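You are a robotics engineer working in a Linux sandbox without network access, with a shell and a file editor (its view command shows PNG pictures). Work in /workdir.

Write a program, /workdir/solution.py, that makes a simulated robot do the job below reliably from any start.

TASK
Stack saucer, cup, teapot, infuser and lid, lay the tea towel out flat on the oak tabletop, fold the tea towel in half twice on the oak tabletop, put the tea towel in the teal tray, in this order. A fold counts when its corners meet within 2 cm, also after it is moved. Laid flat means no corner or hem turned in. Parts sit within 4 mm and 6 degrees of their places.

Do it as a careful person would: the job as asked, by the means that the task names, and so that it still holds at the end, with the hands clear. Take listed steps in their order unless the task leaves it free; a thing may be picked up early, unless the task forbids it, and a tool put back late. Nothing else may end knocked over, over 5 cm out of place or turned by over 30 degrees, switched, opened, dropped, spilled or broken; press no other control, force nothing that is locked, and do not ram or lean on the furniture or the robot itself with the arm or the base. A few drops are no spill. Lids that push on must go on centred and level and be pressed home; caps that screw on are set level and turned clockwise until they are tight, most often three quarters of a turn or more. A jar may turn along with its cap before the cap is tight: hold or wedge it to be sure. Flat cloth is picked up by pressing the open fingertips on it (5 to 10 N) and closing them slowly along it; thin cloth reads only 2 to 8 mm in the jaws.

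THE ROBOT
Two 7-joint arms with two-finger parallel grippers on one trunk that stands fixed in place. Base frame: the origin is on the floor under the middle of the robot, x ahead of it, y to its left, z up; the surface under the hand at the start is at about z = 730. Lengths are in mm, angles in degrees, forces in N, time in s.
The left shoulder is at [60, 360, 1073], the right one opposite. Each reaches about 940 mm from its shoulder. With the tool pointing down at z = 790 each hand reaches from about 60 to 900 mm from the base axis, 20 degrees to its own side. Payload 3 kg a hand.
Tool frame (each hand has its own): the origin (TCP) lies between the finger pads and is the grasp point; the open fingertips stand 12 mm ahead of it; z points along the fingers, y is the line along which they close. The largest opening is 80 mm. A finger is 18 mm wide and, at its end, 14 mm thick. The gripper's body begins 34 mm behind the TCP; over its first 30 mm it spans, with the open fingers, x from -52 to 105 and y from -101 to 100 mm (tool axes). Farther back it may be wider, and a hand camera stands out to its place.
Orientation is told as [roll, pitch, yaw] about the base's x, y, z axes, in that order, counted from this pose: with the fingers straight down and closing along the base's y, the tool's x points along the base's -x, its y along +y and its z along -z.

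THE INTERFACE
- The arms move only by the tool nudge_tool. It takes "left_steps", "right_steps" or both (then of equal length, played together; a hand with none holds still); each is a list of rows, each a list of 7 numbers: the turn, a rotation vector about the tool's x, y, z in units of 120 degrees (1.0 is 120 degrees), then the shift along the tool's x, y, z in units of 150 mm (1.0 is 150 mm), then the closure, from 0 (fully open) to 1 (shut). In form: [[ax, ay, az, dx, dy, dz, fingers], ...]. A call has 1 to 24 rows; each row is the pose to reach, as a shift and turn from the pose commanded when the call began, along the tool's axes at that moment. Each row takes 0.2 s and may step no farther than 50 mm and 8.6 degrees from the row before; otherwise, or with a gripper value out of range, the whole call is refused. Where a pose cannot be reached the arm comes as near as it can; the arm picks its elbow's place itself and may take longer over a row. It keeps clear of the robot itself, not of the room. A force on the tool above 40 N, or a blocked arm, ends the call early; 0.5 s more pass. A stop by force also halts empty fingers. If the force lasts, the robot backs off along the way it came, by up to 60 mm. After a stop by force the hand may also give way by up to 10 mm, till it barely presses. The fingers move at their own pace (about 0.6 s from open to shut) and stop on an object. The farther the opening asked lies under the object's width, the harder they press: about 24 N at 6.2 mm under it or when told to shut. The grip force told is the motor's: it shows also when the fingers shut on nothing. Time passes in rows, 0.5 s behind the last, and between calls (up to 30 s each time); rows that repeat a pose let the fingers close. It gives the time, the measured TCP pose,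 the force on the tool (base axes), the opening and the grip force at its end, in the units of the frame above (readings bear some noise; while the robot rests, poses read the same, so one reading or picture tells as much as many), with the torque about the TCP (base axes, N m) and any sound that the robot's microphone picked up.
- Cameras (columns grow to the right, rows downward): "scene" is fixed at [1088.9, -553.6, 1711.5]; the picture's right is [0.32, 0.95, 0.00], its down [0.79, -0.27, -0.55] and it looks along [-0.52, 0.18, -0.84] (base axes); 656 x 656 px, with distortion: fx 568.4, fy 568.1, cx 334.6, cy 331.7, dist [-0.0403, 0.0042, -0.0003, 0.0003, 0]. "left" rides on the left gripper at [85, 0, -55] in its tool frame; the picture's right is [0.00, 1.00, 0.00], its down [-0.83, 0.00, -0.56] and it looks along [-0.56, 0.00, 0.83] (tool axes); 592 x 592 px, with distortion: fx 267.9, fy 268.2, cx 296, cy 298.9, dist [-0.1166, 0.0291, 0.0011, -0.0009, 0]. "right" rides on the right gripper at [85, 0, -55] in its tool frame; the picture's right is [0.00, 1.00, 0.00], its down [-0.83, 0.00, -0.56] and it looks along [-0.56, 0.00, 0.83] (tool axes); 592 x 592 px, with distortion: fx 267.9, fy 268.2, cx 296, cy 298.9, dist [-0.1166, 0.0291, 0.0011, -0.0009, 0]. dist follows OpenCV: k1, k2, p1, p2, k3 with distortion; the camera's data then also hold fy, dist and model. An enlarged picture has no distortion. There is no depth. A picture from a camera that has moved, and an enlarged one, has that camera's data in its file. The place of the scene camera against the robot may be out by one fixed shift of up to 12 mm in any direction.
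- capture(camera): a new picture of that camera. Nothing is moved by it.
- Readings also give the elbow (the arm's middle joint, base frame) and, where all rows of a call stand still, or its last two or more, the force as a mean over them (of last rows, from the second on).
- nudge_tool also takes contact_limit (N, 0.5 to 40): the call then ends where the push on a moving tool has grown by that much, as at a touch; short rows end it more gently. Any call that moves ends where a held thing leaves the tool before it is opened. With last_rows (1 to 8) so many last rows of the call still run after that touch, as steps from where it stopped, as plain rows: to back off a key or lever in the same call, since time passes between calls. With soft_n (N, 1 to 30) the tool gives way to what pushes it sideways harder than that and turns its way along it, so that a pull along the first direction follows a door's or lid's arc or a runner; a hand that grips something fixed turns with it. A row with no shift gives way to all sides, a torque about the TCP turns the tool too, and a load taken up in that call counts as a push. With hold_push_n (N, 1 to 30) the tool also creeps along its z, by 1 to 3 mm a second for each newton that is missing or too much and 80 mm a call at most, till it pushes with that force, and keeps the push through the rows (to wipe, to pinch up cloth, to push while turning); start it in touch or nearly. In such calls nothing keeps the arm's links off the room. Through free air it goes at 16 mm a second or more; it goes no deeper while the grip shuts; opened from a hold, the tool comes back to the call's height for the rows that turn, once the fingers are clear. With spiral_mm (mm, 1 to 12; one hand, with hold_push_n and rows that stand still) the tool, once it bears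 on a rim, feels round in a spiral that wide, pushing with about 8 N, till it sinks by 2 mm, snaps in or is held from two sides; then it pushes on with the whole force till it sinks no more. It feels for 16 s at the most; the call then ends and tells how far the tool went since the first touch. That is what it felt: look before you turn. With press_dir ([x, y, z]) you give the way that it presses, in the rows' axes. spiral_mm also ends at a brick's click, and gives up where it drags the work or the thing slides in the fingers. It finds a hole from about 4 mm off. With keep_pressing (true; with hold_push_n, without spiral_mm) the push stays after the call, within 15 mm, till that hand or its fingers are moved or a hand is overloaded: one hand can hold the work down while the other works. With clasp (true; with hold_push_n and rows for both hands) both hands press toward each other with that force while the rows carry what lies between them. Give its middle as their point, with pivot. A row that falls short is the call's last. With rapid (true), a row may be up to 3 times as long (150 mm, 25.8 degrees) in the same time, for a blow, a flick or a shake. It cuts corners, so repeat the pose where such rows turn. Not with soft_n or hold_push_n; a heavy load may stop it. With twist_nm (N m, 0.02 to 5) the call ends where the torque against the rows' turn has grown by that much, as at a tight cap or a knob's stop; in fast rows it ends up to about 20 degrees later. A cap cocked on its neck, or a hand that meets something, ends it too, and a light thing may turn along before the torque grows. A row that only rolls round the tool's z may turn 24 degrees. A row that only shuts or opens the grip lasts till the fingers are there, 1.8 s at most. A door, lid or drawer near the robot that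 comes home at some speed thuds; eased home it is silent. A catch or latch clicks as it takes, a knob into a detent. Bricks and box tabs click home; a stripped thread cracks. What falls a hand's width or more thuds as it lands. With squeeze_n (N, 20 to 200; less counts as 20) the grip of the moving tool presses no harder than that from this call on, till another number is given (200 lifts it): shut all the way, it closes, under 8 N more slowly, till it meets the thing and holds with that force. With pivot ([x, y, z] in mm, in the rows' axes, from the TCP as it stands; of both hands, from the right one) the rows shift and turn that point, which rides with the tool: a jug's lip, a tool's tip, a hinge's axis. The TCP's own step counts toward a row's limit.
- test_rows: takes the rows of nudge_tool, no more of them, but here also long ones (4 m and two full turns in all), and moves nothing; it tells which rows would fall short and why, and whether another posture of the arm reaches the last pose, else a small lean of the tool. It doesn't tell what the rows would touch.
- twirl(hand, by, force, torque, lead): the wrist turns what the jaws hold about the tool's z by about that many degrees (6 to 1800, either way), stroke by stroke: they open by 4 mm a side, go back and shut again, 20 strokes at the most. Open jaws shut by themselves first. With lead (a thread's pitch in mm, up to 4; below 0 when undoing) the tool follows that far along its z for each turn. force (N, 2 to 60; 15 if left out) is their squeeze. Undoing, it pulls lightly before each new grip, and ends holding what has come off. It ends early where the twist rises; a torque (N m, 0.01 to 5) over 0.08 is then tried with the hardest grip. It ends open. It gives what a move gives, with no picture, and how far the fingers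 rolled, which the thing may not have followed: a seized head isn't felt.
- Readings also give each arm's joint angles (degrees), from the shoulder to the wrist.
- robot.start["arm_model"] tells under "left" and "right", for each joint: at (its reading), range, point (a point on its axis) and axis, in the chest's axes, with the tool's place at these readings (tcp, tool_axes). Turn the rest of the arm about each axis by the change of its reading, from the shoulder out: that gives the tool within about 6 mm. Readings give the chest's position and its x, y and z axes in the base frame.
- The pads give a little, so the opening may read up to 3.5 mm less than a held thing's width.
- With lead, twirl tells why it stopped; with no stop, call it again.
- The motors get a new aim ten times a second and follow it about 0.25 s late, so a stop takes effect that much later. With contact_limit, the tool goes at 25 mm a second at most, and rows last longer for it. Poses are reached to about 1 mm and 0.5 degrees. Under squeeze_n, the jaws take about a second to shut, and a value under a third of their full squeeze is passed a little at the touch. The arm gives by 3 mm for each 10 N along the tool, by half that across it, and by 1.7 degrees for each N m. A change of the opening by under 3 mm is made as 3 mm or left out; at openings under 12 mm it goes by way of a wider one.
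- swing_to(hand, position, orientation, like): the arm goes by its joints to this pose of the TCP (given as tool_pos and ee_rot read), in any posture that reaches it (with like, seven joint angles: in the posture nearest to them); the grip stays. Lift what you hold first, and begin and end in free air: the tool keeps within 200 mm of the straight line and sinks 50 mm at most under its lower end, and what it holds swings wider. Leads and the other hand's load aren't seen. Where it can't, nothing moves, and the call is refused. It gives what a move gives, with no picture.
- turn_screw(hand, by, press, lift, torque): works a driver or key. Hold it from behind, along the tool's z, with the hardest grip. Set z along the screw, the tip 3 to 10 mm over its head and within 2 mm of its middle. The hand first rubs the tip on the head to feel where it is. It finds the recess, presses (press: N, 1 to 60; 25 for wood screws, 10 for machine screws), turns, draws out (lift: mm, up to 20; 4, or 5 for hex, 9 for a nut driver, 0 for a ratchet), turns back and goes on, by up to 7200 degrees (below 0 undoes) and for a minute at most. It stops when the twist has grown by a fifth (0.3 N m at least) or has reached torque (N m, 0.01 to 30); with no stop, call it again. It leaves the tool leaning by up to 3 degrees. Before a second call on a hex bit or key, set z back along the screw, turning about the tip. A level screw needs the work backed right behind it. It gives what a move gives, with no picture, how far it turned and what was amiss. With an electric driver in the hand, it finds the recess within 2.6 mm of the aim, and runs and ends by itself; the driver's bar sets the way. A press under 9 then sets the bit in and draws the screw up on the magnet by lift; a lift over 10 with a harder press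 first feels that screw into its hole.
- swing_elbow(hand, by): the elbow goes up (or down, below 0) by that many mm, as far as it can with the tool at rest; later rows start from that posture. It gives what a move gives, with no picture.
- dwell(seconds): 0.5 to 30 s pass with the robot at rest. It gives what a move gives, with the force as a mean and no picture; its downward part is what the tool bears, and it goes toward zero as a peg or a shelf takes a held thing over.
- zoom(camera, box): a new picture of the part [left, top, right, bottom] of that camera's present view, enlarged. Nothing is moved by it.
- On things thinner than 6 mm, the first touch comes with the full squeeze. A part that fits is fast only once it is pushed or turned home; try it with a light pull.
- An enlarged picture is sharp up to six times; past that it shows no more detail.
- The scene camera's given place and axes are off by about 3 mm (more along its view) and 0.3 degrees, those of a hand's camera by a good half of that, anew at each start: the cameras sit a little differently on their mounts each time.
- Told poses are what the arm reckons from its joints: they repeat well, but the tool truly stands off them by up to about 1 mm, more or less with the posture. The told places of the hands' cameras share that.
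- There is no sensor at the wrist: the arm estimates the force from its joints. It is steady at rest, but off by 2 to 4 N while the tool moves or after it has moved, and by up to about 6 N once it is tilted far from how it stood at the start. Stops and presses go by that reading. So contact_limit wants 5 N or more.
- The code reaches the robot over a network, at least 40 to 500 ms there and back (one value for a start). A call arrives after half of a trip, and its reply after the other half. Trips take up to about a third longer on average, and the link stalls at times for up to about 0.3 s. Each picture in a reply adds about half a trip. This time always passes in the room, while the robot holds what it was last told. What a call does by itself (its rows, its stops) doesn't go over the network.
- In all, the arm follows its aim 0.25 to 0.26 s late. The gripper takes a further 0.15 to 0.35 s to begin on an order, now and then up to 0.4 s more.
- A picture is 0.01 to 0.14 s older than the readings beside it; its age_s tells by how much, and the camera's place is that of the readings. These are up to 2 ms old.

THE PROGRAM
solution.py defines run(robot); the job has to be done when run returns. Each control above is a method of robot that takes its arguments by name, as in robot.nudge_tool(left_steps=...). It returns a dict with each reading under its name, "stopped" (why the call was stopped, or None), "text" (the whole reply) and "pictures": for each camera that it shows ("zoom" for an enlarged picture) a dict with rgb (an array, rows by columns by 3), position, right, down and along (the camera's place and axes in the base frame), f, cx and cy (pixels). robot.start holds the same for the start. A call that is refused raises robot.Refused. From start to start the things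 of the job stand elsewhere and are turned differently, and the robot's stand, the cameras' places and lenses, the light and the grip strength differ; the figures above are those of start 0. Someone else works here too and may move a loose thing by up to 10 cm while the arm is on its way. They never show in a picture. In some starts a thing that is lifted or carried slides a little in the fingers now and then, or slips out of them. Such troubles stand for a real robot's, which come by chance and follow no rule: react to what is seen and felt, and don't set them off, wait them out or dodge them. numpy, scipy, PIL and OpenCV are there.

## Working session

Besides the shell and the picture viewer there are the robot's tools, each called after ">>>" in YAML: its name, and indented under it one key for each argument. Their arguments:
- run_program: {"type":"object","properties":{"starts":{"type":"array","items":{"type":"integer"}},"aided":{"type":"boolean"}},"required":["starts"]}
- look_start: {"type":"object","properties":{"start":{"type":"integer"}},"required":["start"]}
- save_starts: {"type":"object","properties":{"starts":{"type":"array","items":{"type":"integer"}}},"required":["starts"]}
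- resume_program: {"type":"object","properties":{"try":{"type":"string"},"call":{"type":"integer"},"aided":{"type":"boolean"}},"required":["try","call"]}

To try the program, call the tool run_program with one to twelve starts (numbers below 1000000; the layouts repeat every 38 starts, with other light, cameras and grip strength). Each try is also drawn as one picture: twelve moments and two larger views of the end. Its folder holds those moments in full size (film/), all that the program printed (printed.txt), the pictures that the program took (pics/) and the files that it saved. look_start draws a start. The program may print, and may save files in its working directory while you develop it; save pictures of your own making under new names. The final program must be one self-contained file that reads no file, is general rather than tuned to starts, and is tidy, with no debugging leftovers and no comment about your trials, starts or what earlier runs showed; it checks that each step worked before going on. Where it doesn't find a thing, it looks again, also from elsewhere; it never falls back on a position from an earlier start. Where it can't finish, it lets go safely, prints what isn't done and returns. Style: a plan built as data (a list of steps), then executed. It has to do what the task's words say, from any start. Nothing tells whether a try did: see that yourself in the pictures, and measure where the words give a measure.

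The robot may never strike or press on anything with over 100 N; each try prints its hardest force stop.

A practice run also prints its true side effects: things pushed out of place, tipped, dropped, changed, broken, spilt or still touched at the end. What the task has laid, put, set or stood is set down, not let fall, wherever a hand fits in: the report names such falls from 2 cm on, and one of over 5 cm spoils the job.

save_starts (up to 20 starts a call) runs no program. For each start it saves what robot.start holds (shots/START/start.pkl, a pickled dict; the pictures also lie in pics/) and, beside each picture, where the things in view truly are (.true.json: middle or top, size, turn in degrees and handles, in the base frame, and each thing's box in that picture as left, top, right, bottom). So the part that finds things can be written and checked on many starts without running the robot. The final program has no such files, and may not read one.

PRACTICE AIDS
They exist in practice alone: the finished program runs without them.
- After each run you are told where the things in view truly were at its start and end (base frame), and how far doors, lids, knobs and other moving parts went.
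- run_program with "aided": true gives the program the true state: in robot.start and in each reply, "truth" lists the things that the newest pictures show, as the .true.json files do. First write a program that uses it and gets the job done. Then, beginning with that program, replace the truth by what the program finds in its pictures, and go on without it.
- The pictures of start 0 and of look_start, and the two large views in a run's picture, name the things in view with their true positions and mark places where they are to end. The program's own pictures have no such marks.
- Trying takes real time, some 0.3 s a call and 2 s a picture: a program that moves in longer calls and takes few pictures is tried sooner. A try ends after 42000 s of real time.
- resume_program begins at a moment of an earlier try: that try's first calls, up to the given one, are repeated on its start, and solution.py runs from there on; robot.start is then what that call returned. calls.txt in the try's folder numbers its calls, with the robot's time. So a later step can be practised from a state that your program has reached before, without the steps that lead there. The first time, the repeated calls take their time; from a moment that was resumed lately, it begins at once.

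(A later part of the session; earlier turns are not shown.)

```bash
cd /workdir; ls; wc -l dev/*.py solution.py; cat dev/b.sh; cat dev/s.sh
```

```text
dev
old
pics
runs
shots
solution.py
start0
view
    26 dev/air.py
   345 dev/cloth.py
   344 dev/core.py
    71 dev/dbg.py
    12 dev/e1.py
    22 dev/e10.py
    19 dev/e11.py
    18 dev/e12.py
    11 dev/e13.py
    34 dev/e14.py
    48 dev/e2.py
    45 dev/e20.py
    15 dev/e21.py
    22 dev/e22.py
    19 dev/e23.py
    42 dev/e3.py
    20 dev/e4.py
    10 dev/e5.py
    13 dev/e6.py
    16 dev/e7.py
    19 dev/e8.py
    26 dev/e9.py
    53 dev/ex.py
    34 dev/fake.py
    23 dev/ik.py
   188 dev/job.py
    36 dev/ld.py
    60 dev/lib0.py
    11 dev/m1.py
    21 dev/m2.py
    84 dev/mock.py
    10 dev/mont.py
    30 dev/p1.py
     9 dev/p10.py
    10 dev/p11.py
    14 dev/p12.py
    16 dev/p13.py
     8 dev/p14.py
     9 dev/p15.py
    23 dev/p2.py
    25 dev/p3.py
    10 dev/p4.py
     9 dev/p5.py
    18 dev/p6.py
    18 dev/p7.py
     9 dev/p8.py
    16 dev/p9.py
    11 dev/show.py
   128 dev/sight.py
   228 dev/stack.py
    22 dev/summ.py
    17 dev/summ2.py
   192 dev/tea.py
    25 dev/top.py
   486 dev/towel.py
    18 dev/tv.py
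  2004 solution.py
  5072 total
#!/bin/bash
cd /workdir/dev; cat core.py sight.py tea.py job.py stack.py $(ls cloth.py towel.py 2>/dev/null) dbg.py $1.py > ../solution.py; python -c "import ast;ast.parse(open('../solution.py').read())"
#!/bin/bash
# compact log: dev/s.sh RUN starts...
r=$1; shift
for s in "$@"; do echo "== $s"; grep -a "   > \|STOP\|Error" /workdir/runs/${r}_start$s/log.txt | grep -av "> convey\|> look\|> reach 0\|changed by as much\|> TRUE\|> station [a-z]* 0" | sed 's/^   > //; s/\.0\b//g; s/, /,/g; s/TRUE\[.*\]\] /T/; s/^\(#[0-9]*\).*STOP/\1 STOP/' | cut -c1-${W:-150}; done
```

```bash
cd /workdir; cat dev/core.py
```

```text
import time
from dataclasses import dataclass
from itertools import combinations, product

import cv2
import numpy as np
from scipy import ndimage, optimize
from scipy.spatial.transform import Rotation

HANDS = ("left", "right")
TABLE_Z = 730.0
UP = np.array([0.0, 0.0, 1.0])
TOOL_DOWN = np.diag([-1.0, 1.0, -1.0])
SHOULDER = {"left": np.array([60.0, 360.0, 1073.0]), "right": np.array([60.0, -360.0, 1073.0])}
CAMERA_AT = np.array([85.0, 0.0, -55.0])
CAMERA_AXES = np.array([[0.0, 1.0, 0.0], [-0.8281, 0.0, -0.5606], [-0.5606, 0.0, 0.8281]])
TIP = 12.0
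OPEN = 80.0
HAND_BODY = np.array([(x, y, z) for x in (-35, 35) for y in (-101, -50, 0, 50, 101) for z in (-34, -100)]
                     + [(x, y, z) for x in (-52, 70, 105) for y in (-22, 22) for z in (-34, -85)]
                     + [(55 * np.cos(a), 55 * np.sin(a), z) for a in np.arange(8) * np.pi / 4 for z in (-140, -210)])
BALLS = np.array([50.0, 50.0, 42.0, 55.0, 62.0, 65.0, 60.0, 60.0, 65.0, 70.0, 85.0])
LEANS = np.array(sorted(np.arange(-36.0, 66.0, 4.0), key=abs))
IMPOSSIBLE = 1e4


# ---------------------------------------------------------------- geometry

def norm(v):
    return np.linalg.norm(v, axis=-1)


def unit(v):
    v = np.asarray(v, float)
    return v / np.maximum(norm(v), 1e-9)[..., None]


def wrap(angle, period=360.0):
    return (angle + period / 2) % period - period / 2


def heading(v):
    return np.degrees(np.arctan2(v[..., 1], v[..., 0]))


def bearing(angle):
    angle = np.radians(angle)
    return np.stack([np.cos(angle), np.sin(angle), 0.0 * angle], -1)


def lacking(value, wanted, scale=10.0):
    """A cost that grows as a value falls short of what is wanted."""
    return (np.maximum(wanted - value, 0.0) / scale) ** 2


def ramp(x, low, high):
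    return np.clip((x - low) / (high - low), 0.0, 1.0)


def at_height(p, z):
    return np.asarray(p, float) * [1.0, 1.0, 0.0] + UP * z


def turn(axis, angle):
    x, y, z = unit(axis)
    cross = np.array([[0.0, -z, y], [z, 0.0, -x], [-y, x, 0.0]])
    return np.eye(3) + np.sin(np.radians(angle)) * cross + (1 - np.cos(np.radians(angle))) * cross @ cross


def tipped(axis):
    """The shortest turn that takes the vertical to this axis."""
    return turn((-axis[1], axis[0], 0.0), np.degrees(np.arccos(np.clip(axis[2], -1, 1))))


def angle_between(a, b):
    return float(np.degrees(Rotation.from_matrix(a.T @ b).magnitude()))


def tool_axes(yaw, lean=0.0, toward=None):
    """Fingers down at this yaw, then leant so that they point toward the given heading."""
    toward = yaw if toward is None else toward
    return turn(bearing(toward - 90), lean) @ turn(UP, yaw) @ TOOL_DOWN


def yaw_of(axes):
    """The yaw that tool_axes was given for these axes."""
    return heading(tipped(-axes[:, 2]).T @ axes[:, 1]) - 90.0


def other(hand):
    return "left" if hand == "right" else "right"


def azimuth(hand, p):
    return heading(p - SHOULDER[hand])


def wrist_roll(hand, p, yaw):
    """How far the last joint stands from the middle of its range at this yaw (it ends at 164)."""
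    return wrap(yaw - azimuth(hand, p) - (45.0 if hand == "right" else -45.0))


def wrist_centre(hand, p, pointing):
    """Where the arm's wrist is when the fingers point this way at p."""
    forearm = unit(bearing(azimuth(hand, p - 207.0 * pointing)) - 0.3 * UP)
    return p - 207.0 * pointing - 88.0 * unit(forearm - pointing * np.sum(forearm * pointing, -1, keepdims=True))


def spare_reach(hand, p, pointing=-UP):
    """How far the arm is from being fully stretched or fully bent."""
    distance = norm(wrist_centre(hand, p, pointing) - SHOULDER[hand])
    return np.minimum(distance - 228.0, 712.0 - distance)


def strain(hand, p, axes):
    """A cost that grows as a pose nears the limits of the arm and is huge beyond them."""
    spare = (spare_reach(hand, p, axes[:, 2]) / 40.0, (160.0 - abs(wrist_roll(hand, p, yaw_of(axes)))) / 30.0)
    return sum(30.0 * lacking(x, 1.0, 1.0) + (x < 0) * IMPOSSIBLE for x in spare)


def pointing_for_reach(hand, p, aside=0.0):
    """The way the tool points at p with the least lean along the arm, and whether it reaches at all."""
    p, leans = p[..., None, :], np.radians(LEANS)[:, None]
    pointings = unit(bearing(azimuth(hand, p)) * np.sin(leans) - UP * np.cos(leans) + (aside * np.ones(3))[..., None, :])
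    spare = np.minimum(spare_reach(hand, p, pointings), 10.0)
    return np.take_along_axis(pointings, np.argmax(spare, -1)[..., None, None], -2)[..., 0, :], spare.max(-1) > 5.0


def leant_for_reach(hand, p, yaw, aside=0.0):
    return tipped(-pointing_for_reach(hand, p, aside)[0]) @ tool_axes(yaw)


def arm_balls(hand, p, pointing, yaw):
    """The middles of balls, with the radii BALLS, that cover the arm from the gripper to the shoulder."""
    shoulder, wrist = SHOULDER[hand], wrist_centre(hand, p, pointing)
    outward, distance = unit(wrist - shoulder), np.clip(norm(wrist - shoulder), 100.0, 718.0)[..., None]
    along = (326.0 ** 2 - 393.0 ** 2 + distance ** 2) / (2 * distance)
    elbow = shoulder + outward * along + unit(UP - outward * outward[..., 2:]) * np.sqrt(326.0 ** 2 - along ** 2)
    across = unit(np.cross(bearing(yaw), pointing))
    body, camera = p - 66.0 * pointing, np.cross(across, pointing)
    return np.stack(np.broadcast_arrays(body - 62.0 * across, body + 62.0 * across, body + 70.0 * camera,
                                        p - 130.0 * pointing, p - 207.0 * pointing, *np.linspace(wrist, elbow, 4),
                                        (elbow + shoulder) / 2, shoulder), -2)


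def posed_balls(hand, p, axes):
    return arm_balls(hand, p, axes[:, 2], yaw_of(axes))


def arm_gap(first, second):
    """How far the balls of two arms stay apart; a single point stands for a shoulder."""
    radii = BALLS[:, None] + BALLS[-second.shape[-2]:]
    return (norm(first[..., :, None, :] - second[..., None, :, :]) - radii).min((-1, -2))


def crowding(first, second):
    """A cost that grows as the two arms near each other."""
    gap = arm_gap(first, second)
    return lacking(gap, 110.0, 12.0) + (gap < 12.0) * IMPOSSIBLE


def hand_points(p, axes, gap):
    """Points on the outside of the fingers, the gripper, its camera and the wrist."""
    fingers = [(x, side * (gap / 2 + y), z) for x in (-9, 9) for side in (-1, 1)
               for y, z in ((0, TIP), (14, TIP), (22, -15))]
    return p + np.vstack([fingers, HAND_BODY]) @ axes.T


# ---------------------------------------------------------------- cameras

class View:
    """A picture with its camera model. A hand's camera is given the opening of its fingers.

    tones holds redness, yellowness and brightness, all logarithmic so that shade changes only the last.
    """

    def __init__(self, picture, gap=None):
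        self.rgb = np.asarray(picture["rgb"])
        self.origin = np.asarray(picture["position"], float)
        self.axes = np.array([picture["right"], picture["down"], picture["along"]], float)
        self.focal = np.array([picture["f"], picture.get("fy") or picture["f"]], float)
        self.centre = np.array([picture["cx"], picture["cy"]], float)
        dist = picture.get("dist")
        self.dist = np.zeros(5) if dist is None else np.asarray(dist, float)
        self.gap = gap
        r, g, b = np.moveaxis(np.log(cv2.GaussianBlur(self.rgb.astype(np.float32), (0, 0), 0.7) + 4.0), -1, 0)
        self.tones = np.stack([r - g, g - b, (r + g + b) / 3], -1)

    def distort(self, xy):
        k1, k2, p1, p2, k3 = self.dist
        x, y = xy[..., 0], xy[..., 1]
        r2 = np.minimum(x * x + y * y, 6.0)
        k = 1 + r2 * (k1 + r2 * (k2 + r2 * k3))
        return np.stack([x * k + 2 * p1 * x * y + p2 * (r2 + 2 * x * x),
                         y * k + p1 * (r2 + 2 * y * y) + 2 * p2 * x * y], -1)

    def slopes(self, points):
        local = (np.asarray(points, float) - self.origin) @ self.axes.T
        return local[..., :2] / np.maximum(local[..., 2:], 1e-3)

    def project(self, points):
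        return self.distort(self.slopes(points)) * self.focal + self.centre

    def sample(self, image, points):
        """The image's values at these points, and which of them lie in the picture clear of the hand."""
        xy = self.slopes(points)
        pixels = self.distort(xy) * self.focal + self.centre
        seen = np.all((pixels >= 1) & (pixels <= np.array(self.rgb.shape[1::-1]) - 2), -1)
        if self.gap is not None:
            across, down = np.abs(xy[..., 0]), xy[..., 1]
            beside = across * (100.0 - 45.0 * np.clip(down - 0.3, 0, 1)) - self.gap / 2
            seen &= (down < 0.2) | ((down < 0.72) & ((beside < -3.0) | (beside > 22.0 + 45.0 * (down - 0.2))))
        flat = np.clip(pixels, -9, 9999).reshape(-1, 2).astype(np.float32)
        padded = np.resize(flat, (len(flat) // 1024 + 1, 1024, 2))
        values = cv2.remap(image, padded, None, cv2.INTER_LINEAR, borderMode=cv2.BORDER_REPLICATE)
        return values.reshape(-1, *image.shape[2:])[:len(flat)].reshape(seen.shape + image.shape[2:]), seen


# ---------------------------------------------------------------- motion

class Rig:
    """The robot, driven by absolute poses in the base frame."""

    def __init__(self, robot):
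        self.robot = robot
        self.reading = robot.start
        self.aim = {hand: self.pose(hand) for hand in HANDS}
        self.gap = {hand: self.width(hand) if self.width(hand) > 10 else 0.0 for hand in HANDS}
        self.cast = {}

    def call(self, control, **arguments):
        reply = getattr(self.robot, control)(**arguments)
        if "left_tool_pos" in reply:
            self.reading = reply
        return reply

    def pose(self, hand):
        rotation = Rotation.from_euler("xyz", self.reading[hand + "_ee_rot"], degrees=True)
        return np.array(self.reading[hand + "_tool_pos"], float), rotation.as_matrix() @ TOOL_DOWN

    def width(self, hand):
        return float(self.reading[hand + "_width"])

    def force(self, hand):
        return np.array(self.reading.get(hand + "_mean force", self.reading[hand + "_wrist_force"]), float)

    def view(self, camera, picture):
        view = View(picture, self.width(camera) if camera in HANDS else None)
        view.tones -= self.cast.get(camera, 0.0)
        return view

    def capture(self, camera):
        return self.view(camera, self.call("capture", camera=camera)["pictures"][camera])

    def zoom(self, hand, point, radius):
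        """An enlarged picture of the hand's camera that shows so many mm round a point."""
        p, axes = self.pose(hand)
        lens = View(self.robot.start["pictures"][hand])
        local = CAMERA_AXES @ (axes.T @ (point - p) - CAMERA_AT)
        half = float(np.clip(lens.focal[0] * radius * norm(local) / local[2] ** 2, 50, 290))
        middle = np.clip(lens.distort(local[:2] / local[2]) * lens.focal + lens.centre, half, lens.rgb.shape[0] - half)
        box = [int(x) for x in (*(middle - half), *(middle + half))]
        return self.view(hand, self.call("zoom", camera=hand, box=box)["pictures"]["zoom"])

    def samples(self, legs, step, swing):
        """Cuts legs ({hand: (position, axes, gap)}, None = as before) into rows that the arms may take."""
        hands = [hand for hand in HANDS if any(hand in leg for leg in legs)]
        now = {hand: (*self.aim[hand], self.gap[hand]) for hand in hands}
        rows = []
        for leg in legs:
            goal = {}
            for hand in hands:
                wanted = tuple(leg.get(hand, ())) + (None,) * 3
                goal[hand] = tuple(old if new is None else new for old, new in zip(now[hand], wanted))
            count = leg.get("rows", 1)
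            for hand in hands:
                count = max(count, norm(goal[hand][0] - now[hand][0]) / step,
                            angle_between(now[hand][1], goal[hand][1]) / swing)
            count = int(np.ceil(count - 0.01))
            for share in np.arange(1, count + 1) / max(count, 1):
                row = {}
                for hand in hands:
                    (p, axes, gap), (q, goal_axes, goal_gap) = now[hand], goal[hand]
                    spin = Rotation.from_matrix(axes.T @ goal_axes).as_rotvec()
                    row[hand] = (p + (q - p) * share, axes @ Rotation.from_rotvec(spin * share).as_matrix(),
                                 gap + (goal_gap - gap) * share)
                rows.append(row)
            now = goal
        return rows

    def steps(self, hand, rows):
        origin, base = self.aim[hand]
        return [[float(v) for v in (*np.degrees(Rotation.from_matrix(base.T @ axes).as_rotvec()) / 120.0,
                                    *base.T @ (p - origin) / 150.0, np.clip(round(1 - gap / OPEN, 6), 0, 1))]
                for p, axes, gap in (row[hand] for row in rows)]

    def play(self, legs, step=48.0, swing=8.4, **options):
        """Runs the legs. Tells whether the hands got to their end."""
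        rows = self.samples(legs, step, swing)
        while rows:
            part, rows = rows[:21], rows[21:]
            reply = self.call("nudge_tool", **{hand + "_steps": self.steps(hand, part) for hand in part[0]}, **options)
            arrived = not reply["stopped"]
            for hand, (p, axes, gap) in part[-1].items():
                true_p, true_axes = self.pose(hand)
                near = norm(true_p - p) < 15.0 and angle_between(true_axes, axes) < 4.0
                exact = near and not reply["stopped"] and "hold_push_n" not in options
                self.aim[hand] = (p, axes) if exact else (true_p, true_axes)
                self.gap[hand] = gap
                arrived = arrived and near
            if not arrived:
                return False
        return True

    def can(self, legs):
        """Whether the arms would get through these legs without coming near each other."""
        gaps = [arm_gap(*(posed_balls(hand, *row.get(hand, self.aim[hand])[:2]) for hand in HANDS))
                for row in [{}] + self.samples(legs, 60.0, 30.0)]
        if min(gaps) < min(5.0, gaps[0] - 3.0):
            return False
        rows = self.samples(legs, np.inf, np.inf)[:24]
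        reply = self.call("test_rows", **{hand + "_steps": self.steps(hand, rows) for hand in rows[0]})
        return not any("would fall short" in key for key in reply)

    def settle(self, *hands):
        """Lets the hands come to rest and counts further steps from where they truly are."""
        self.play([{hand: () for hand in hands}])
        for hand in hands:
            self.aim[hand] = self.pose(hand)

    def route(self, hand, start, goal, gap=None, parts=4):
        """Poses from start to goal that keep off the shoulder and turn the wrist the way its joint allows."""
        ends = [(norm(p[:2] - SHOULDER[hand][:2]), azimuth(hand, p), p[2], wrist_roll(hand, p, yaw_of(axes)),
                 *axes[:, 2]) for p, axes in (start, goal)]
        poses = []
        for radius, angle, z, roll, *pointing in np.linspace(*np.array(ends), parts + 1)[1:-1]:
            p = at_height(SHOULDER[hand] + bearing(angle) * radius, z)
            yaw = roll - wrist_roll(hand, p, 0.0)
            axes = tipped(-unit(pointing)) @ tool_axes(yaw)
            poses.append((p, axes if spare_reach(hand, p, axes[:, 2]) > 4.0 else leant_for_reach(hand, p, yaw), gap))
        return poses + [(*goal, gap)]

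    def move(self, hand, *poses, **options):
        return self.play([{hand: pose} for pose in poses], **options)
```

```bash
cd /workdir; cat dev/job.py dev/cloth.py
```

```text
# ---------------------------------------------------------------- the workplace

RANKS = np.array([0, 1, 2, 3, 5, 7, 10, 15, 22, 32, 50, 80, 120, 200])


class Failed(Exception):
    """A step did not come out as it should."""


class Job:
    """The robot together with what it has found out about the table."""

    def __init__(self, robot):
        self.rig = Rig(robot)
        self.table = self.tray = self.tea_tray = self.towel = self.outline = None
        self.placings, self.homes, self.under, self.cornered = {}, {}, {}, set()

    def holds(self, hand):
        return self.rig.gap[hand] == 0.0 and self.rig.width(hand) > 0.6

    def free_hands(self):
        return [hand for hand in HANDS if not self.holds(hand)]

    def posts(self, skip=()):
        """What stands on the table, as upright cylinders: x, y, radius, top."""
        posts = [(0.0, 0.0, 0.0, 0.0)]
        for part, placing in self.placings.items():
            if part not in skip:
                posts.append((*placing.foot[:2], part.radius, placing.foot[2] + part.height))
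                posts += [(*(placing.foot + bearing(placing.handle) * r)[:2], 8.0, placing.foot[2] + h + 6.0)
                          for r, h in part.limbs]
        for frame, half, height in ((self.tray, TRAY_HALF, TRAY_RIM), (self.tea_tray, TEA_TRAY_HALF, TEA_TRAY_RIM)):
            if frame:
                rim = frame.grid(*half, half[0] / 8)
                posts += [(*p[:2], 6.0, TABLE_Z + height) for p in (*rim[0], *rim[-1], *rim[:, 0], *rim[:, -1])]
        return np.array(posts)

    def clearance(self, p, axes, gap, posts):
        """How far the hand stays from the posts, from the table and from whatever lies beyond its far edge."""
        points = hand_points(p, axes, gap)
        beside = norm(points[:, None, :2] - posts[:, :2]) - posts[:, 2]
        room = min(np.maximum(beside, points[:, None, 2] - posts[:, 3]).min(),
                   points[-len(HAND_BODY):, 2].min() - TABLE_Z)
        return min(room, TABLE_HALF[0] + 20.0 - self.table.local(points)[:, 0].max()) if self.table else room

    def pose_cost(self, hand, p, axes, gap, posts):
        """The arm's strain in a pose plus a cost for coming near anything, the other arm included if it is busy."""
        cost = strain(hand, p, axes)
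        if cost < IMPOSSIBLE:
            room = self.clearance(p, axes, gap, posts)
            cost += 10.0 * lacking(room, 25.0) + (room < 4.0) * IMPOSSIBLE
            arm = posed_balls(other(hand), *self.rig.aim[other(hand)])
            cost += crowding(posed_balls(hand, p, axes), arm if self.holds(other(hand)) else arm[-1:])
        return cost

    def turn_cost(self, hand, p, axes):
        """A small cost for the turn of the wrist that the way to a pose takes."""
        here, now = self.rig.aim[hand]
        return abs(wrist_roll(hand, p, yaw_of(axes)) - wrist_roll(hand, here, yaw_of(now))) / 30.0

    def way(self, hand, p, axes, gap):
        """The poses of the lowest way to a pose that passes over everything."""
        here, now = self.rig.aim[hand]
        posts = self.posts()
        for floor in np.arange(TABLE_Z + 60.0, TABLE_Z + 330.0, 40.0):
            start, goal = ((at_height(q, max(q[2], floor)), r) for q, r in ((here, now), (p, axes)))
            poses = self.rig.route(hand, start, goal, gap, 8)
            if all(self.clearance(q, r, OPEN, posts) > 25.0 for q, r, _ in poses):
                break
        return [start, *self.rig.route(hand, start, goal, gap), (p, axes)]

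    def legs_to(self, goals):
        """The legs that take empty hands to poses, given as {hand: (position, axes, gap)}."""
        ways = {hand: self.way(hand, *goal) for hand, goal in goals.items()}
        return [dict(zip(ways, poses), rows=0) for poses in zip(*ways.values())] + [{hand: () for hand in goals}]

    def go(self, goals):
        if not self.rig.play(self.legs_to(goals)):
            raise Failed("the way of the " + " and the ".join(goals) + " hand was barred")

    def go_to_best(self, options):
        """Takes a hand to the cheapest option (cost, hand, position, axes) that a dry run finds a way to."""
        options = sorted((option for option in options if option[0] < IMPOSSIBLE), key=lambda option: option[0])
        for rank in RANKS[RANKS < len(options)]:
            _, hand, p, axes = options[rank]
            self.park(other(hand))
            if self.rig.can(self.legs_to({hand: (p, axes, OPEN)})):
                self.go({hand: (p, axes, OPEN)})
                return hand
        raise Failed("no hand gets to where it could look from")

    def park(self, *hands):
        """Takes those of these hands that are free out of the way."""
        goals = {}
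        for hand in hands:
            angle = 50.0 if hand == "left" else -50.0
            p = at_height(SHOULDER[hand] + bearing(angle) * 350.0, 1090.0)
            if not self.holds(hand) and norm(self.rig.aim[hand][0] - p) > 20.0:
                goals[hand] = (p, tool_axes(angle), OPEN)
        for _ in range(3):
            if not goals or self.rig.can(self.legs_to(goals)):
                break
            for hand in goals:
                self.back_away(hand)
        if goals:
            self.go(goals)

    def back_away(self, hand):
        """Moves a hand a little, the way that takes its arm farthest from the other one."""
        rig, posts, options = self.rig, self.posts(), []
        (p, axes), arm = rig.aim[hand], posed_balls(other(hand), *self.rig.aim[other(hand)])
        room = min(self.clearance(p, axes, rig.gap[hand], posts) - 1.0, 20.0)
        for angle, up in product(np.arange(0.0, 360.0, 30.0), (0.0, 60.0, 140.0)):
            q = p + bearing(angle) * 130.0 + UP * up
            pose = (q, leant_for_reach(hand, q, yaw_of(axes)))
            if all(self.clearance(*row[hand], posts) > room for row in rig.samples([{hand: pose}], 30.0, 15.0)):
                options.append((strain(hand, *pose) - arm_gap(posed_balls(hand, *pose), arm), pose))
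        options.sort(key=lambda option: option[0])
        for rank in RANKS[RANKS < len(options)]:
            if rig.can([{hand: options[rank][1]}]):
                rig.move(hand, options[rank][1])
                return

    def look(self, target, distance):
        """A picture of a point from above, by the hand that gets there best."""
        posts, options = self.posts(), []
        for hand, yaw, lean in product(self.free_hands(), np.arange(0.0, 360.0, 20.0), (-17.0, -8.0, 0.0, 10.0, 20.0, 30.0)):
            axes = tool_axes(yaw, lean)
            p = target - axes @ (unit((-0.3, 0.0, 1.0)) * distance + CAMERA_AT)
            cost = self.pose_cost(hand, p, axes, OPEN, posts) + self.turn_cost(hand, p, axes) + (lean + 17.0) / 2
            options.append((cost + norm(p - self.rig.aim[hand][0]) / 60.0, hand, p, axes))
        return self.capture(self.go_to_best(options))

    def hover(self, target, distance, hands=HANDS, last=None):
        """Takes a hand over a point, so that its wrist can turn half round there, to about the yaw last."""
        posts, options = self.posts(), []
        for hand, yaw, lean in product(hands, np.arange(0.0, 360.0, 15.0), (0.0, -12.0, 12.0, -24.0, 24.0)):
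            pair = [tool_axes(yaw + half_turn, lean, azimuth(hand, target)) for half_turn in (180.0, 0.0)]
            p = target - pair[0][:, 2] * distance
            cost = sum(self.pose_cost(hand, p, axes, OPEN, posts) for axes in pair) + abs(lean)
            cost += self.turn_cost(hand, p, pair[0]) + (0.0 if last is None else abs(wrap(yaw - last)) / 10.0)
            options.append((cost + norm(p - self.rig.aim[hand][0]) / 60.0, hand, p, pair[0]))
        return self.go_to_best(options)

    def turn_half_round(self, hand):
        """Two looks half a turn apart cancel how the camera sits on its mount."""
        p, axes = self.rig.aim[hand]
        roll = np.copysign(90.0, wrist_roll(hand, p, yaw_of(axes)))
        self.rig.move(hand, (p, axes @ turn(UP, roll)), (p, axes @ turn(UP, 2 * roll)), (), swing=20.0)

    def capture(self, camera):
        """A picture in white light; a camera's first one of the tabletop tells its colour cast."""
        view = self.rig.capture(camera)
        if self.table and camera not in self.rig.cast:
            cast = colour_cast(view, self.table)
            if cast is not None:
                self.rig.cast[camera] = cast
                view.tones -= cast
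        return view


def survey(job):
    """Finds the table, the trays and the tea things."""
    rig = job.rig
    views = [rig.view(camera, picture) for camera, picture in rig.robot.start["pictures"].items()]
    job.table = job.table or find_table(views)
    if job.table is None:
        job.park(*HANDS)
        views += [rig.capture("scene")] + [job.look(np.array([520.0, y, TABLE_Z]), 420.0) for y in (-250.0, 250.0)]
        job.table = find_table(views)
    if job.table is None:
        raise Failed("the table was not found")
    views = [job.look(job.table.at(-60.0, v), 400.0) for v in (-220.0, 240.0)]
    job.table = find_table(views + [rig.view("scene", rig.robot.start["pictures"]["scene"])]) or job.table
    for u, v in ((40.0, 280.0), (-60.0, 0.0), (-150.0, 300.0), (60.0, -240.0)):
        views.append(job.look(job.table.at(u, v), 370.0))
        job.tray = find_tray(views, job.table, tealness, TRAY_HALF, TRAY_RIM)
        job.tea_tray = find_tray(views, job.table, brownness, TEA_TRAY_HALF, TEA_TRAY_RIM)
        job.placings = search_parts(views, PARTS, job.table)
        if job.tray and job.tea_tray and len(job.placings) == len(PARTS):
            break
    else:
        raise Failed("a tray or one of the tea things was not found")
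    for part in (CUP, TEAPOT):
        job.placings[part].handle = handle_heading(views, part, job.placings[part])
    job.towel = job.table.at(-60.0, 0.0)


# ---------------------------------------------------------------- seeing the towel

TOWEL = np.array([392.0, 270.0])


def yellowness(view):
    red, yellow, _ = np.moveaxis(view.tones, -1, 0)
    return (ramp(yellow - red, 0.28, 0.62) * ramp(red, -0.2, -0.05)).astype(np.float32)


def outer_contour(mask):
    """The columns and rows round a mask's largest patch."""
    return max(cv2.findContours(mask.astype(np.uint8), cv2.RETR_EXTERNAL, cv2.CHAIN_APPROX_NONE)[0], key=len)[:, 0]


@dataclass
class Tip:
    """A pointed place of the outline, with ways to pinch it: a cost, the middle and the tool's yaw."""
    point: np.ndarray
    angle: float
    pinches: list


class Outline:
    """The towel as it shows from above: its area, its middle, and points 2 mm apart round its rim."""
    CELL = 1.5

    def __init__(self, views, table):
        points = table.grid(TABLE_HALF[0] + 45.0, TABLE_HALF[1], self.CELL, 2.0)[:-int(45.0 / self.CELL)]
        cover, count = pooled(views, [yellowness(view) for view in views], points)
        labels, number = ndimage.label(ndimage.binary_opening(ndimage.gaussian_filter(cover, 0.7) > 0.5))
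        sizes = np.bincount(labels.ravel(), minlength=2)[1:] * self.CELL ** 2
        if sizes.max() < 1500.0:
            raise Failed("the towel was not seen")
        mask = ndimage.binary_fill_holes(labels == np.argmax(sizes) + 1)
        self.area, self.middle = mask.sum() * self.CELL ** 2, points[mask].mean(0)
        columns, rows = outer_contour(mask).T
        rim = ndimage.gaussian_filter1d(points[rows, columns], 1.0, axis=0, mode="wrap")
        length = np.cumsum(norm(rim - np.roll(rim, 1, 0)))
        chosen = np.searchsorted(length, np.arange(0.0, length[-1], 2.0))
        self.rim, self.sure = rim[chosen], ndimage.binary_erosion(count > 0, iterations=3, border_value=1)[rows, columns][chosen]
        if np.cross(self.rim, np.roll(self.rim, -1, 0))[:, 2].sum() < 0:
            self.rim, self.sure = self.rim[::-1], self.sure[::-1]
        self.rim += np.cross(unit(np.roll(self.rim, -2, 0) - np.roll(self.rim, 2, 0)), UP) * self.CELL / 2

    def tips(self):
        rim, count = self.rim, len(self.rim)
        ahead, behind = np.roll(rim, -18, 0) - rim, np.roll(rim, 18, 0) - rim
        angle = (heading(behind) - heading(ahead)) % 360.0
        sharpest = (angle == ndimage.minimum_filter1d(angle, 31, mode="wrap")) & (angle < 140.0)
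        tips = []
        for i in np.flatnonzero(sharpest & ndimage.minimum_filter1d(self.sure, 31, mode="wrap")):
            pinches = []
            for way in (1, -1):
                near, middle, far, across = (rim[(i + way * k) % count] for k in (4, 15, 27, -15))
                inward = np.cross(UP, unit(far - near)) * way
                point = middle + inward * min(12.0, norm(across - middle) / 2)
                pinches += [(abs(skew) / 4.0, point, heading(inward) + skew) for skew in (0.0, -20.0, 20.0)]
            inward = unit(unit(ahead[i]) + unit(behind[i]))
            pinches += [(12.0, rim[i] + inward * 34.0, heading(inward) + 90.0), (18.0, rim[i] + inward * 34.0, heading(inward))]
            tips.append(Tip(rim[i], angle[i], pinches))
        return tips

    def box(self, angle):
        """The frame and the size of the rectangle that the rim follows, with u nearest to this heading."""
        centre, _, turned = cv2.minAreaRect(self.rim[:, :2].astype(np.float32))
        frame = Frame((*centre, 0.0), angle + wrap(turned - angle, 90.0))
        for _ in range(3):
            local = frame.local(self.rim)[:, :2]
            half, sides, slopes = np.abs(local).max(0), np.zeros((2, 2)), []
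            for axis, sign in product((0, 1), (-1, 1)):
                on = (local[:, axis] * sign > half[axis] / 2) & (np.abs(local[:, 1 - axis]) < 0.7 * half[1 - axis])
                along, out = local[on, 1 - axis], local[on, axis]
                if on.sum() < 10:
                    return frame, 2 * half
                sides[axis, (sign + 1) // 2] = np.median(out)
                slopes.append((np.polyfit(along, out, 1)[0] * (1 if axis else -1), half[1 - axis] ** 2))
            slope = np.average(np.array(slopes)[:, 0], weights=np.array(slopes)[:, 1])
            frame = Frame(frame.at(*sides.mean(1)), frame.angle + np.degrees(np.arctan(slope)))
        return frame, sides[:, 1] - sides[:, 0]

    def edges_across(self, frame, u, band=25.0):
        """Where the rim lies on both sides of a frame's u axis, near this place along it."""
        local = frame.local(self.rim)
        near = local[np.abs(local[:, 0] - u) < band, 1]
        if not (np.any(near < 0) and np.any(near > 0)):
            raise Failed("the towel has lost its shape")
        return np.array([np.median(near[near < 0]), np.median(near[near > 0])])

    def dents(self, frame, size):
        """How far the rim stays from each corner of a rectangle, and its deepest dent anywhere."""
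        corners = frame.at(size[0] / 2 * np.array([-1, -1, 1, 1]), size[1] / 2 * np.array([-1, 1, -1, 1]), 2.0)
        return norm(self.rim - corners[:, None]).min(1), -frame.outside(size / 2, self.rim).min()


def see_towel(job, closely=False):
    """The outline of the towel on the table. Closely takes two looks from right above it."""
    views = []
    for place in (job.towel, job.table.at(-120.0, -150.0), job.table.at(-120.0, 120.0), job.table.at(100.0, 0.0)):
        if closely and not views:
            hand = job.hover(place, 360.0)
            views.append(job.capture(hand))
            job.turn_half_round(hand)
            views.append(job.capture(hand))
        else:
            views.append(job.look(place, 430.0))
        try:
            outline = Outline(views, job.table)
        except Failed:
            continue
        job.towel = outline.middle
        note('towel', outline)
        if outline.sure.mean() > 0.97 or len(views) > 3:
            return outline
    raise Failed("the towel was not found")


def lower_tips(view, guess):
    """Rays to the lowest places of the hanging towel's outline in a picture, with the outline's angle at each.

    Cloth seen edge-on is pale, so the outline takes in whatever is faintly yellow and joins the plainly yellow part.
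    """
    across = np.cross(unit(at_height(guess - view.origin, 0.0)), UP)
    points = guess + np.arange(-200.0, 200.0)[:, None] * across + np.arange(-150.0, 310.0)[:, None, None] * UP
    tones, seen = view.sample(view.tones, points)
    red, yellow, _ = np.moveaxis(tones, -1, 0)
    labels = ndimage.label(seen & (yellow - red > 0.45) & (red > -0.1))[0]
    plain = np.isin(labels, np.flatnonzero(np.bincount(labels.ravel())[1:] > 300) + 1)
    if not plain.any():
        raise Failed("the hanging towel was not seen")
    tint, away = yellow - 0.7 * np.abs(red), ndimage.distance_transform_edt(~plain)
    faint = seen & (away < 55.0) & (tint > np.median(tint[(away > 25.0) & (away < 90.0)]) + 0.1)
    labels = ndimage.label(faint | plain, np.ones((3, 3)))[0]
    rim = outer_contour(labels == np.argmax(np.bincount(labels[plain])))
    before, after = (unit(np.roll(rim, way * 14, 0) - rim) for way in (1, -1))
    angle = np.degrees(np.arccos(np.clip(np.sum(before * after, -1), -1.0, 1.0)))
    height = rim[:, 1] + angle / 8.0
    lowest = np.flatnonzero((height == ndimage.minimum_filter1d(height, 41, mode="wrap")) & (height < height.min() + 70.0))
    return [(unit(points[rim[i, 1], rim[i, 0]] - view.origin), angle[i]) for i in sorted(lowest, key=height.take)[:4]]


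def lowest_point(views, guess):
    """The lowest place of the hanging towel on which the views agree, and whether it is plainly a corner."""
    options = []
    for tips in product(*(lower_tips(view, guess) for view in views)):
        off_ray = [np.eye(3) - np.outer(ray, ray) for ray, _ in tips]
        point = np.linalg.solve(sum(off_ray), sum(x @ view.origin for x, view in zip(off_ray, views)))
        miss = max(norm(x @ (point - view.origin)) for x, view in zip(off_ray, views))
        angle = max(angle for _, angle in tips)
        options.append((point[2] + 8.0 * miss + angle / 4.0, point, miss < 12.0 and angle < 130.0))
    return min(options, key=lambda option: option[0])[1:]


# ---------------------------------------------------------------- handling cloth

def clear_of_trays(job, points):
    return np.minimum(job.tray.outside(TRAY_HALF, points), job.tea_tray.outside(TEA_TRAY_HALF, points))


def clear_of_china(job, points, radius=0.0):
    """How far points, or level discs round them, are from the tea things with their handles."""
    room = np.inf
    for part, placing in job.placings.items():
        reach = max([part.radius] + [r for r, _ in part.limbs]) / 2 + part.radius / 2
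        beside = norm((points - placing.foot)[..., :2]) - reach - radius
        room = np.minimum(room, np.maximum(beside, points[..., 2] - placing.foot[2] - part.height))
    return room


def arm_room(job, hand, p, axes):
    """How far a whole arm stays above the trays and off the tea things."""
    undersides = posed_balls(hand, p, axes) - UP * BALLS[:, None]
    return min(clear_of_china(job, undersides, BALLS).min(), undersides[:, 2].min() - TABLE_Z - TRAY_RIM)


def asides(stage):
    """How two hands that are close lean their tools toward each other, which keeps the arms apart."""
    if len(stage) == 1:
        return dict.fromkeys(stage, 0.0)
    across = at_height(stage["right"][0] - stage["left"][0], 0.0)
    aside = unit(across) * 0.36 * ramp(-norm(across), -340.0, -300.0)[..., None]
    return {"left": aside, "right": -aside}


def poses_of(stage):
    return {hand: (stage[hand][0], leant_for_reach(hand, *stage[hand], aside)) for hand, aside in asides(stage).items()}


def stage_cost(job, stage):
    """The cost of hands at places, given as {hand: (positions, yaws)} for any number of candidates at once."""
    cost, arms = 0.0, []
    for hand, aside in asides(stage).items():
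        p, yaw = stage[hand]
        pointing, reached = pointing_for_reach(hand, p, aside)
        arms.append(arm_balls(hand, p, pointing, yaw))
        cost = cost + 30.0 * (1.0 + pointing[..., 2]) + ~reached * IMPOSSIBLE
        cost = cost + lacking(160.0 - np.abs(wrist_roll(hand, p, yaw)), 25.0, 4.0)
        gripper = arms[-1][..., :6, :] - UP * 35.0
        room = clear_of_china(job, gripper, 45.0).min(-1)
        cost = cost + lacking(room, 35.0, 4.0) + lacking(room, 20.0, 1.0)
        over_table = job.table.outside(TABLE_HALF, gripper) < 45.0
        cost = cost + (lacking(gripper[..., 2], TABLE_Z + 30.0, 2.0) * over_table).max(-1)
        cost = cost + lacking(np.maximum(clear_of_trays(job, p), p[..., 2] - TABLE_Z - 15.0), 55.0, 1.5)
        cost = cost + lacking(p[..., 0], 230.0) + lacking(-job.table.local(p)[..., 0], 100.0 - TABLE_HALF[0], 2.0)
    return cost + crowding(*arms, *(SHOULDER[other(hand)][None] for hand in stage if len(stage) == 1))


def candidate(index, shape, stage):
    """One candidate's stage out of a stage of many."""
    return {hand: (np.broadcast_to(p, (*shape, 3))[index], np.broadcast_to(yaw, shape)[index])
            for hand, (p, yaw) in stage.items()}


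def legs_through(job, stages):
    """Legs through stages, with the tools leant for reach. Two hands turn round each other without parting."""
    now = {hand: (p, yaw_of(axes)) for hand, (p, axes) in job.rig.aim.items()}
    legs = []
    for stage in stages:
        rolls = {hand: [wrist_roll(hand, *now[hand]), wrist_roll(hand, *stage[hand])] for hand in stage}
        parts = max(max(abs(rolls[hand][1] - rolls[hand][0]) / 60.0, norm(p - now[hand][0]) / 170.0)
                    for hand, (p, _) in stage.items())
        for share in np.linspace(0.0, 1.0, int(parts) + 2)[1:]:
            places = {hand: now[hand][0] + (p - now[hand][0]) * share for hand, (p, _) in stage.items()}
            if len(stage) == 2:
                spans = [at_height(x["left"][0] - x["right"][0], 0.0) for x in (now, stage)]
                angle = heading(spans[0]) + wrap(heading(spans[1]) - heading(spans[0])) * share
                half = bearing(angle) * np.interp(share, (0, 1), norm(spans)) / 2
                middle = (places["left"] + places["right"]) / 2
                places = {hand: at_height(middle + half * side, places[hand][2]) for hand, side in zip(HANDS, (1, -1))}
            legs.append(poses_of({hand: (p, np.interp(share, (0, 1), rolls[hand]) - wrist_roll(hand, p, 0.0))
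                                  for hand, p in places.items()}))
        now.update(stage)
    return legs


def choose(job, what, costs, stages_of):
    """The index of the cheapest candidate whose stages clear everything and pass a dry run."""
    order, posts = np.argsort(costs, axis=None), job.posts()
    for flat in order[RANKS[RANKS < len(order)]]:
        index = np.unravel_index(flat, costs.shape)
        if costs[index] < IMPOSSIBLE:
            legs = legs_through(job, stages_of(index))
            room = min(job.clearance(*pose, 20.0, posts) for row in job.rig.samples(legs, 60.0, 30.0)[1:] for *pose, _ in row.values())
            note('choose', what[:22], costs[index], room, [(hand[0], job.table.local(p).astype(int), int(wrap(y - job.table.angle))) for hand, (p, y) in stages_of(index)[-1].items()] if room > 9 else '')
            if room > 9.0 and job.rig.can(legs):
                return index
    raise Failed("no way was found to " + what)


def convey(job, stages, step=40.0):
    """Takes the cloth through stages and checks that the hands still have it."""
    arrived = job.rig.play(legs_through(job, stages), step=step)
    note('convey', 'towel')
    if not all(job.holds(hand) for stage in stages for hand in stage):
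        raise Failed("the towel slipped out of the fingers")
    if not arrived:
        raise Failed("the hands did not get through with the towel")


def raised(job, hands, h):
    """The stage in which the hands have risen, if need be, to a height above the table."""
    aims = {hand: job.rig.aim[hand] for hand in hands}
    return {hand: (at_height(p, max(p[2], TABLE_Z + h)), yaw_of(axes)) for hand, (p, axes) in aims.items()}


def press_poses(job, hand, ways, gap):
    """Costs and poses for setting both fingertips on the cloth, from ways to do so: a cost, the middle and the yaw."""
    posts, options = job.posts(), []
    for (extra, point, yaw), half_turn, lean in product(ways, (0.0, 180.0), (0.0, 10.0, -10.0, 20.0, -20.0, 30.0, -30.0)):
        axes = tool_axes(yaw + half_turn, lean)
        p = at_height(point, TABLE_Z + 2.0 - TIP * axes[2, 2] + 9.0 * abs(axes[2, 0]))
        cost = extra + job.pose_cost(hand, p, axes, gap, posts) + abs(lean)
        if cost < IMPOSSIBLE:
            options.append((cost + job.turn_cost(hand, p, axes) / 4, {hand: (p, axes)}))
    return options


def press_pairs(job, ways, gap):
    """The same for both hands at once, from each hand's ways."""
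    options = [press_poses(job, hand, ways[hand], gap) for hand in HANDS]
    if not all(options):
        return []
    left, right = (np.array([posed_balls(hand, *poses[hand]) for _, poses in some]) for hand, some in zip(HANDS, options))
    crowds = crowding(left[:, None], right) / 2
    return [(a[0] + b[0] + crowd, {**a[1], **b[1]})
            for (a, b), crowd in zip(product(*options), crowds.ravel()) if crowd < IMPOSSIBLE / 2]


def reachable(job, options, gap):
    """The poses of the cheapest option (cost, {hand: pose}) that a dry run finds a way to."""
    options = sorted((option for option in options if option[0] < IMPOSSIBLE), key=lambda option: option[0])
    for rank in RANKS[RANKS < len(options)]:
        poses = options[rank][1]
        job.park(*(hand for hand in HANDS if hand not in poses or rank > 2))
        above = {hand: (p + UP * 60.0, axes, gap) for hand, (p, axes) in poses.items()}
        if job.rig.can(job.legs_to(above) + [poses]):
            note('reach', rank, options[rank][0], [(hand[0], job.table.local(p)[:2], yaw_of(axes) - job.table.angle, np.degrees(np.arccos(-axes[2, 2] * 0.999999))) for hand, (p, axes) in poses.items()])
            return poses
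    raise Failed("the hands do not get to the towel")


def press(job, poses, gap, force, close):
    """Presses the open fingertips on the cloth at poses ({hand: (position, axes)}) and may close them along it."""
    rig = job.rig
    job.go({hand: (p + UP * 60.0, axes, gap) for hand, (p, axes) in poses.items()})
    rig.play([{hand: (p + UP * h,) for hand, (p, _) in poses.items()} for h in (12.0, 4.0)], step=26.0)
    upright = all(axes[2, 2] < -0.999 for _, axes in poses.values())
    for hands in [list(poses)] if upright else [[hand] for hand in poses]:
        push = dict(hold_push_n=force, press_dir=[float(x) for x in -poses[hands[0]][1][2]])
        legs = [dict(dict.fromkeys(hands, ()), rows=6)]
        if close:
            legs += [dict(dict.fromkeys(hands, (None, None, 22.0)), rows=3), dict.fromkeys(hands, (None, None, 0.0))]
        if not rig.play(legs, **push) and close and rig.reading["stopped"]:
            rig.play([dict(dict.fromkeys(hands, ()), rows=4)], **push)


def pinch(job, poses, gap, force=9.0):
    """Pinches up the cloth at poses. Tells whether every hand has it."""
    job.cornered -= set(poses)
    press(job, poses, gap, force, True)
    job.rig.play([{hand: (job.rig.aim[hand][0] + UP * 8.0,) for hand in poses}])
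    note('pinch', [job.rig.width(hand) for hand in poses], 'towel')
    return all(job.holds(hand) for hand in poses)


def release(job, hands, gap=50.0):
    rig = job.rig
    if not hands:
        return
    job.cornered -= set(hands)
    rig.play([dict.fromkeys(hands, (None, None, gap))])
    rig.play([{hand: (rig.aim[hand][0] + UP * 90.0,) for hand in hands}], step=30.0)


def stretch(job, longest):
    """Parts the hands slowly until the cloth between them is taut. Gives how far apart they then are."""
    rig = job.rig
    span = rig.aim["left"][0] - rig.aim["right"][0]
    outward = unit(span) * max(longest - norm(span), 6.0) / 2
    stage = {hand: (rig.aim[hand][0] + outward * side, yaw_of(rig.aim[hand][1])) for hand, side in zip(HANDS, (1, -1))}
    rig.play([poses_of(stage)], step=10.0, contact_limit=6.0)
    note('stretch', norm(rig.pose("left")[0] - rig.pose("right")[0]), 'towel')
    return norm(rig.pose("left")[0] - rig.pose("right")[0])
```

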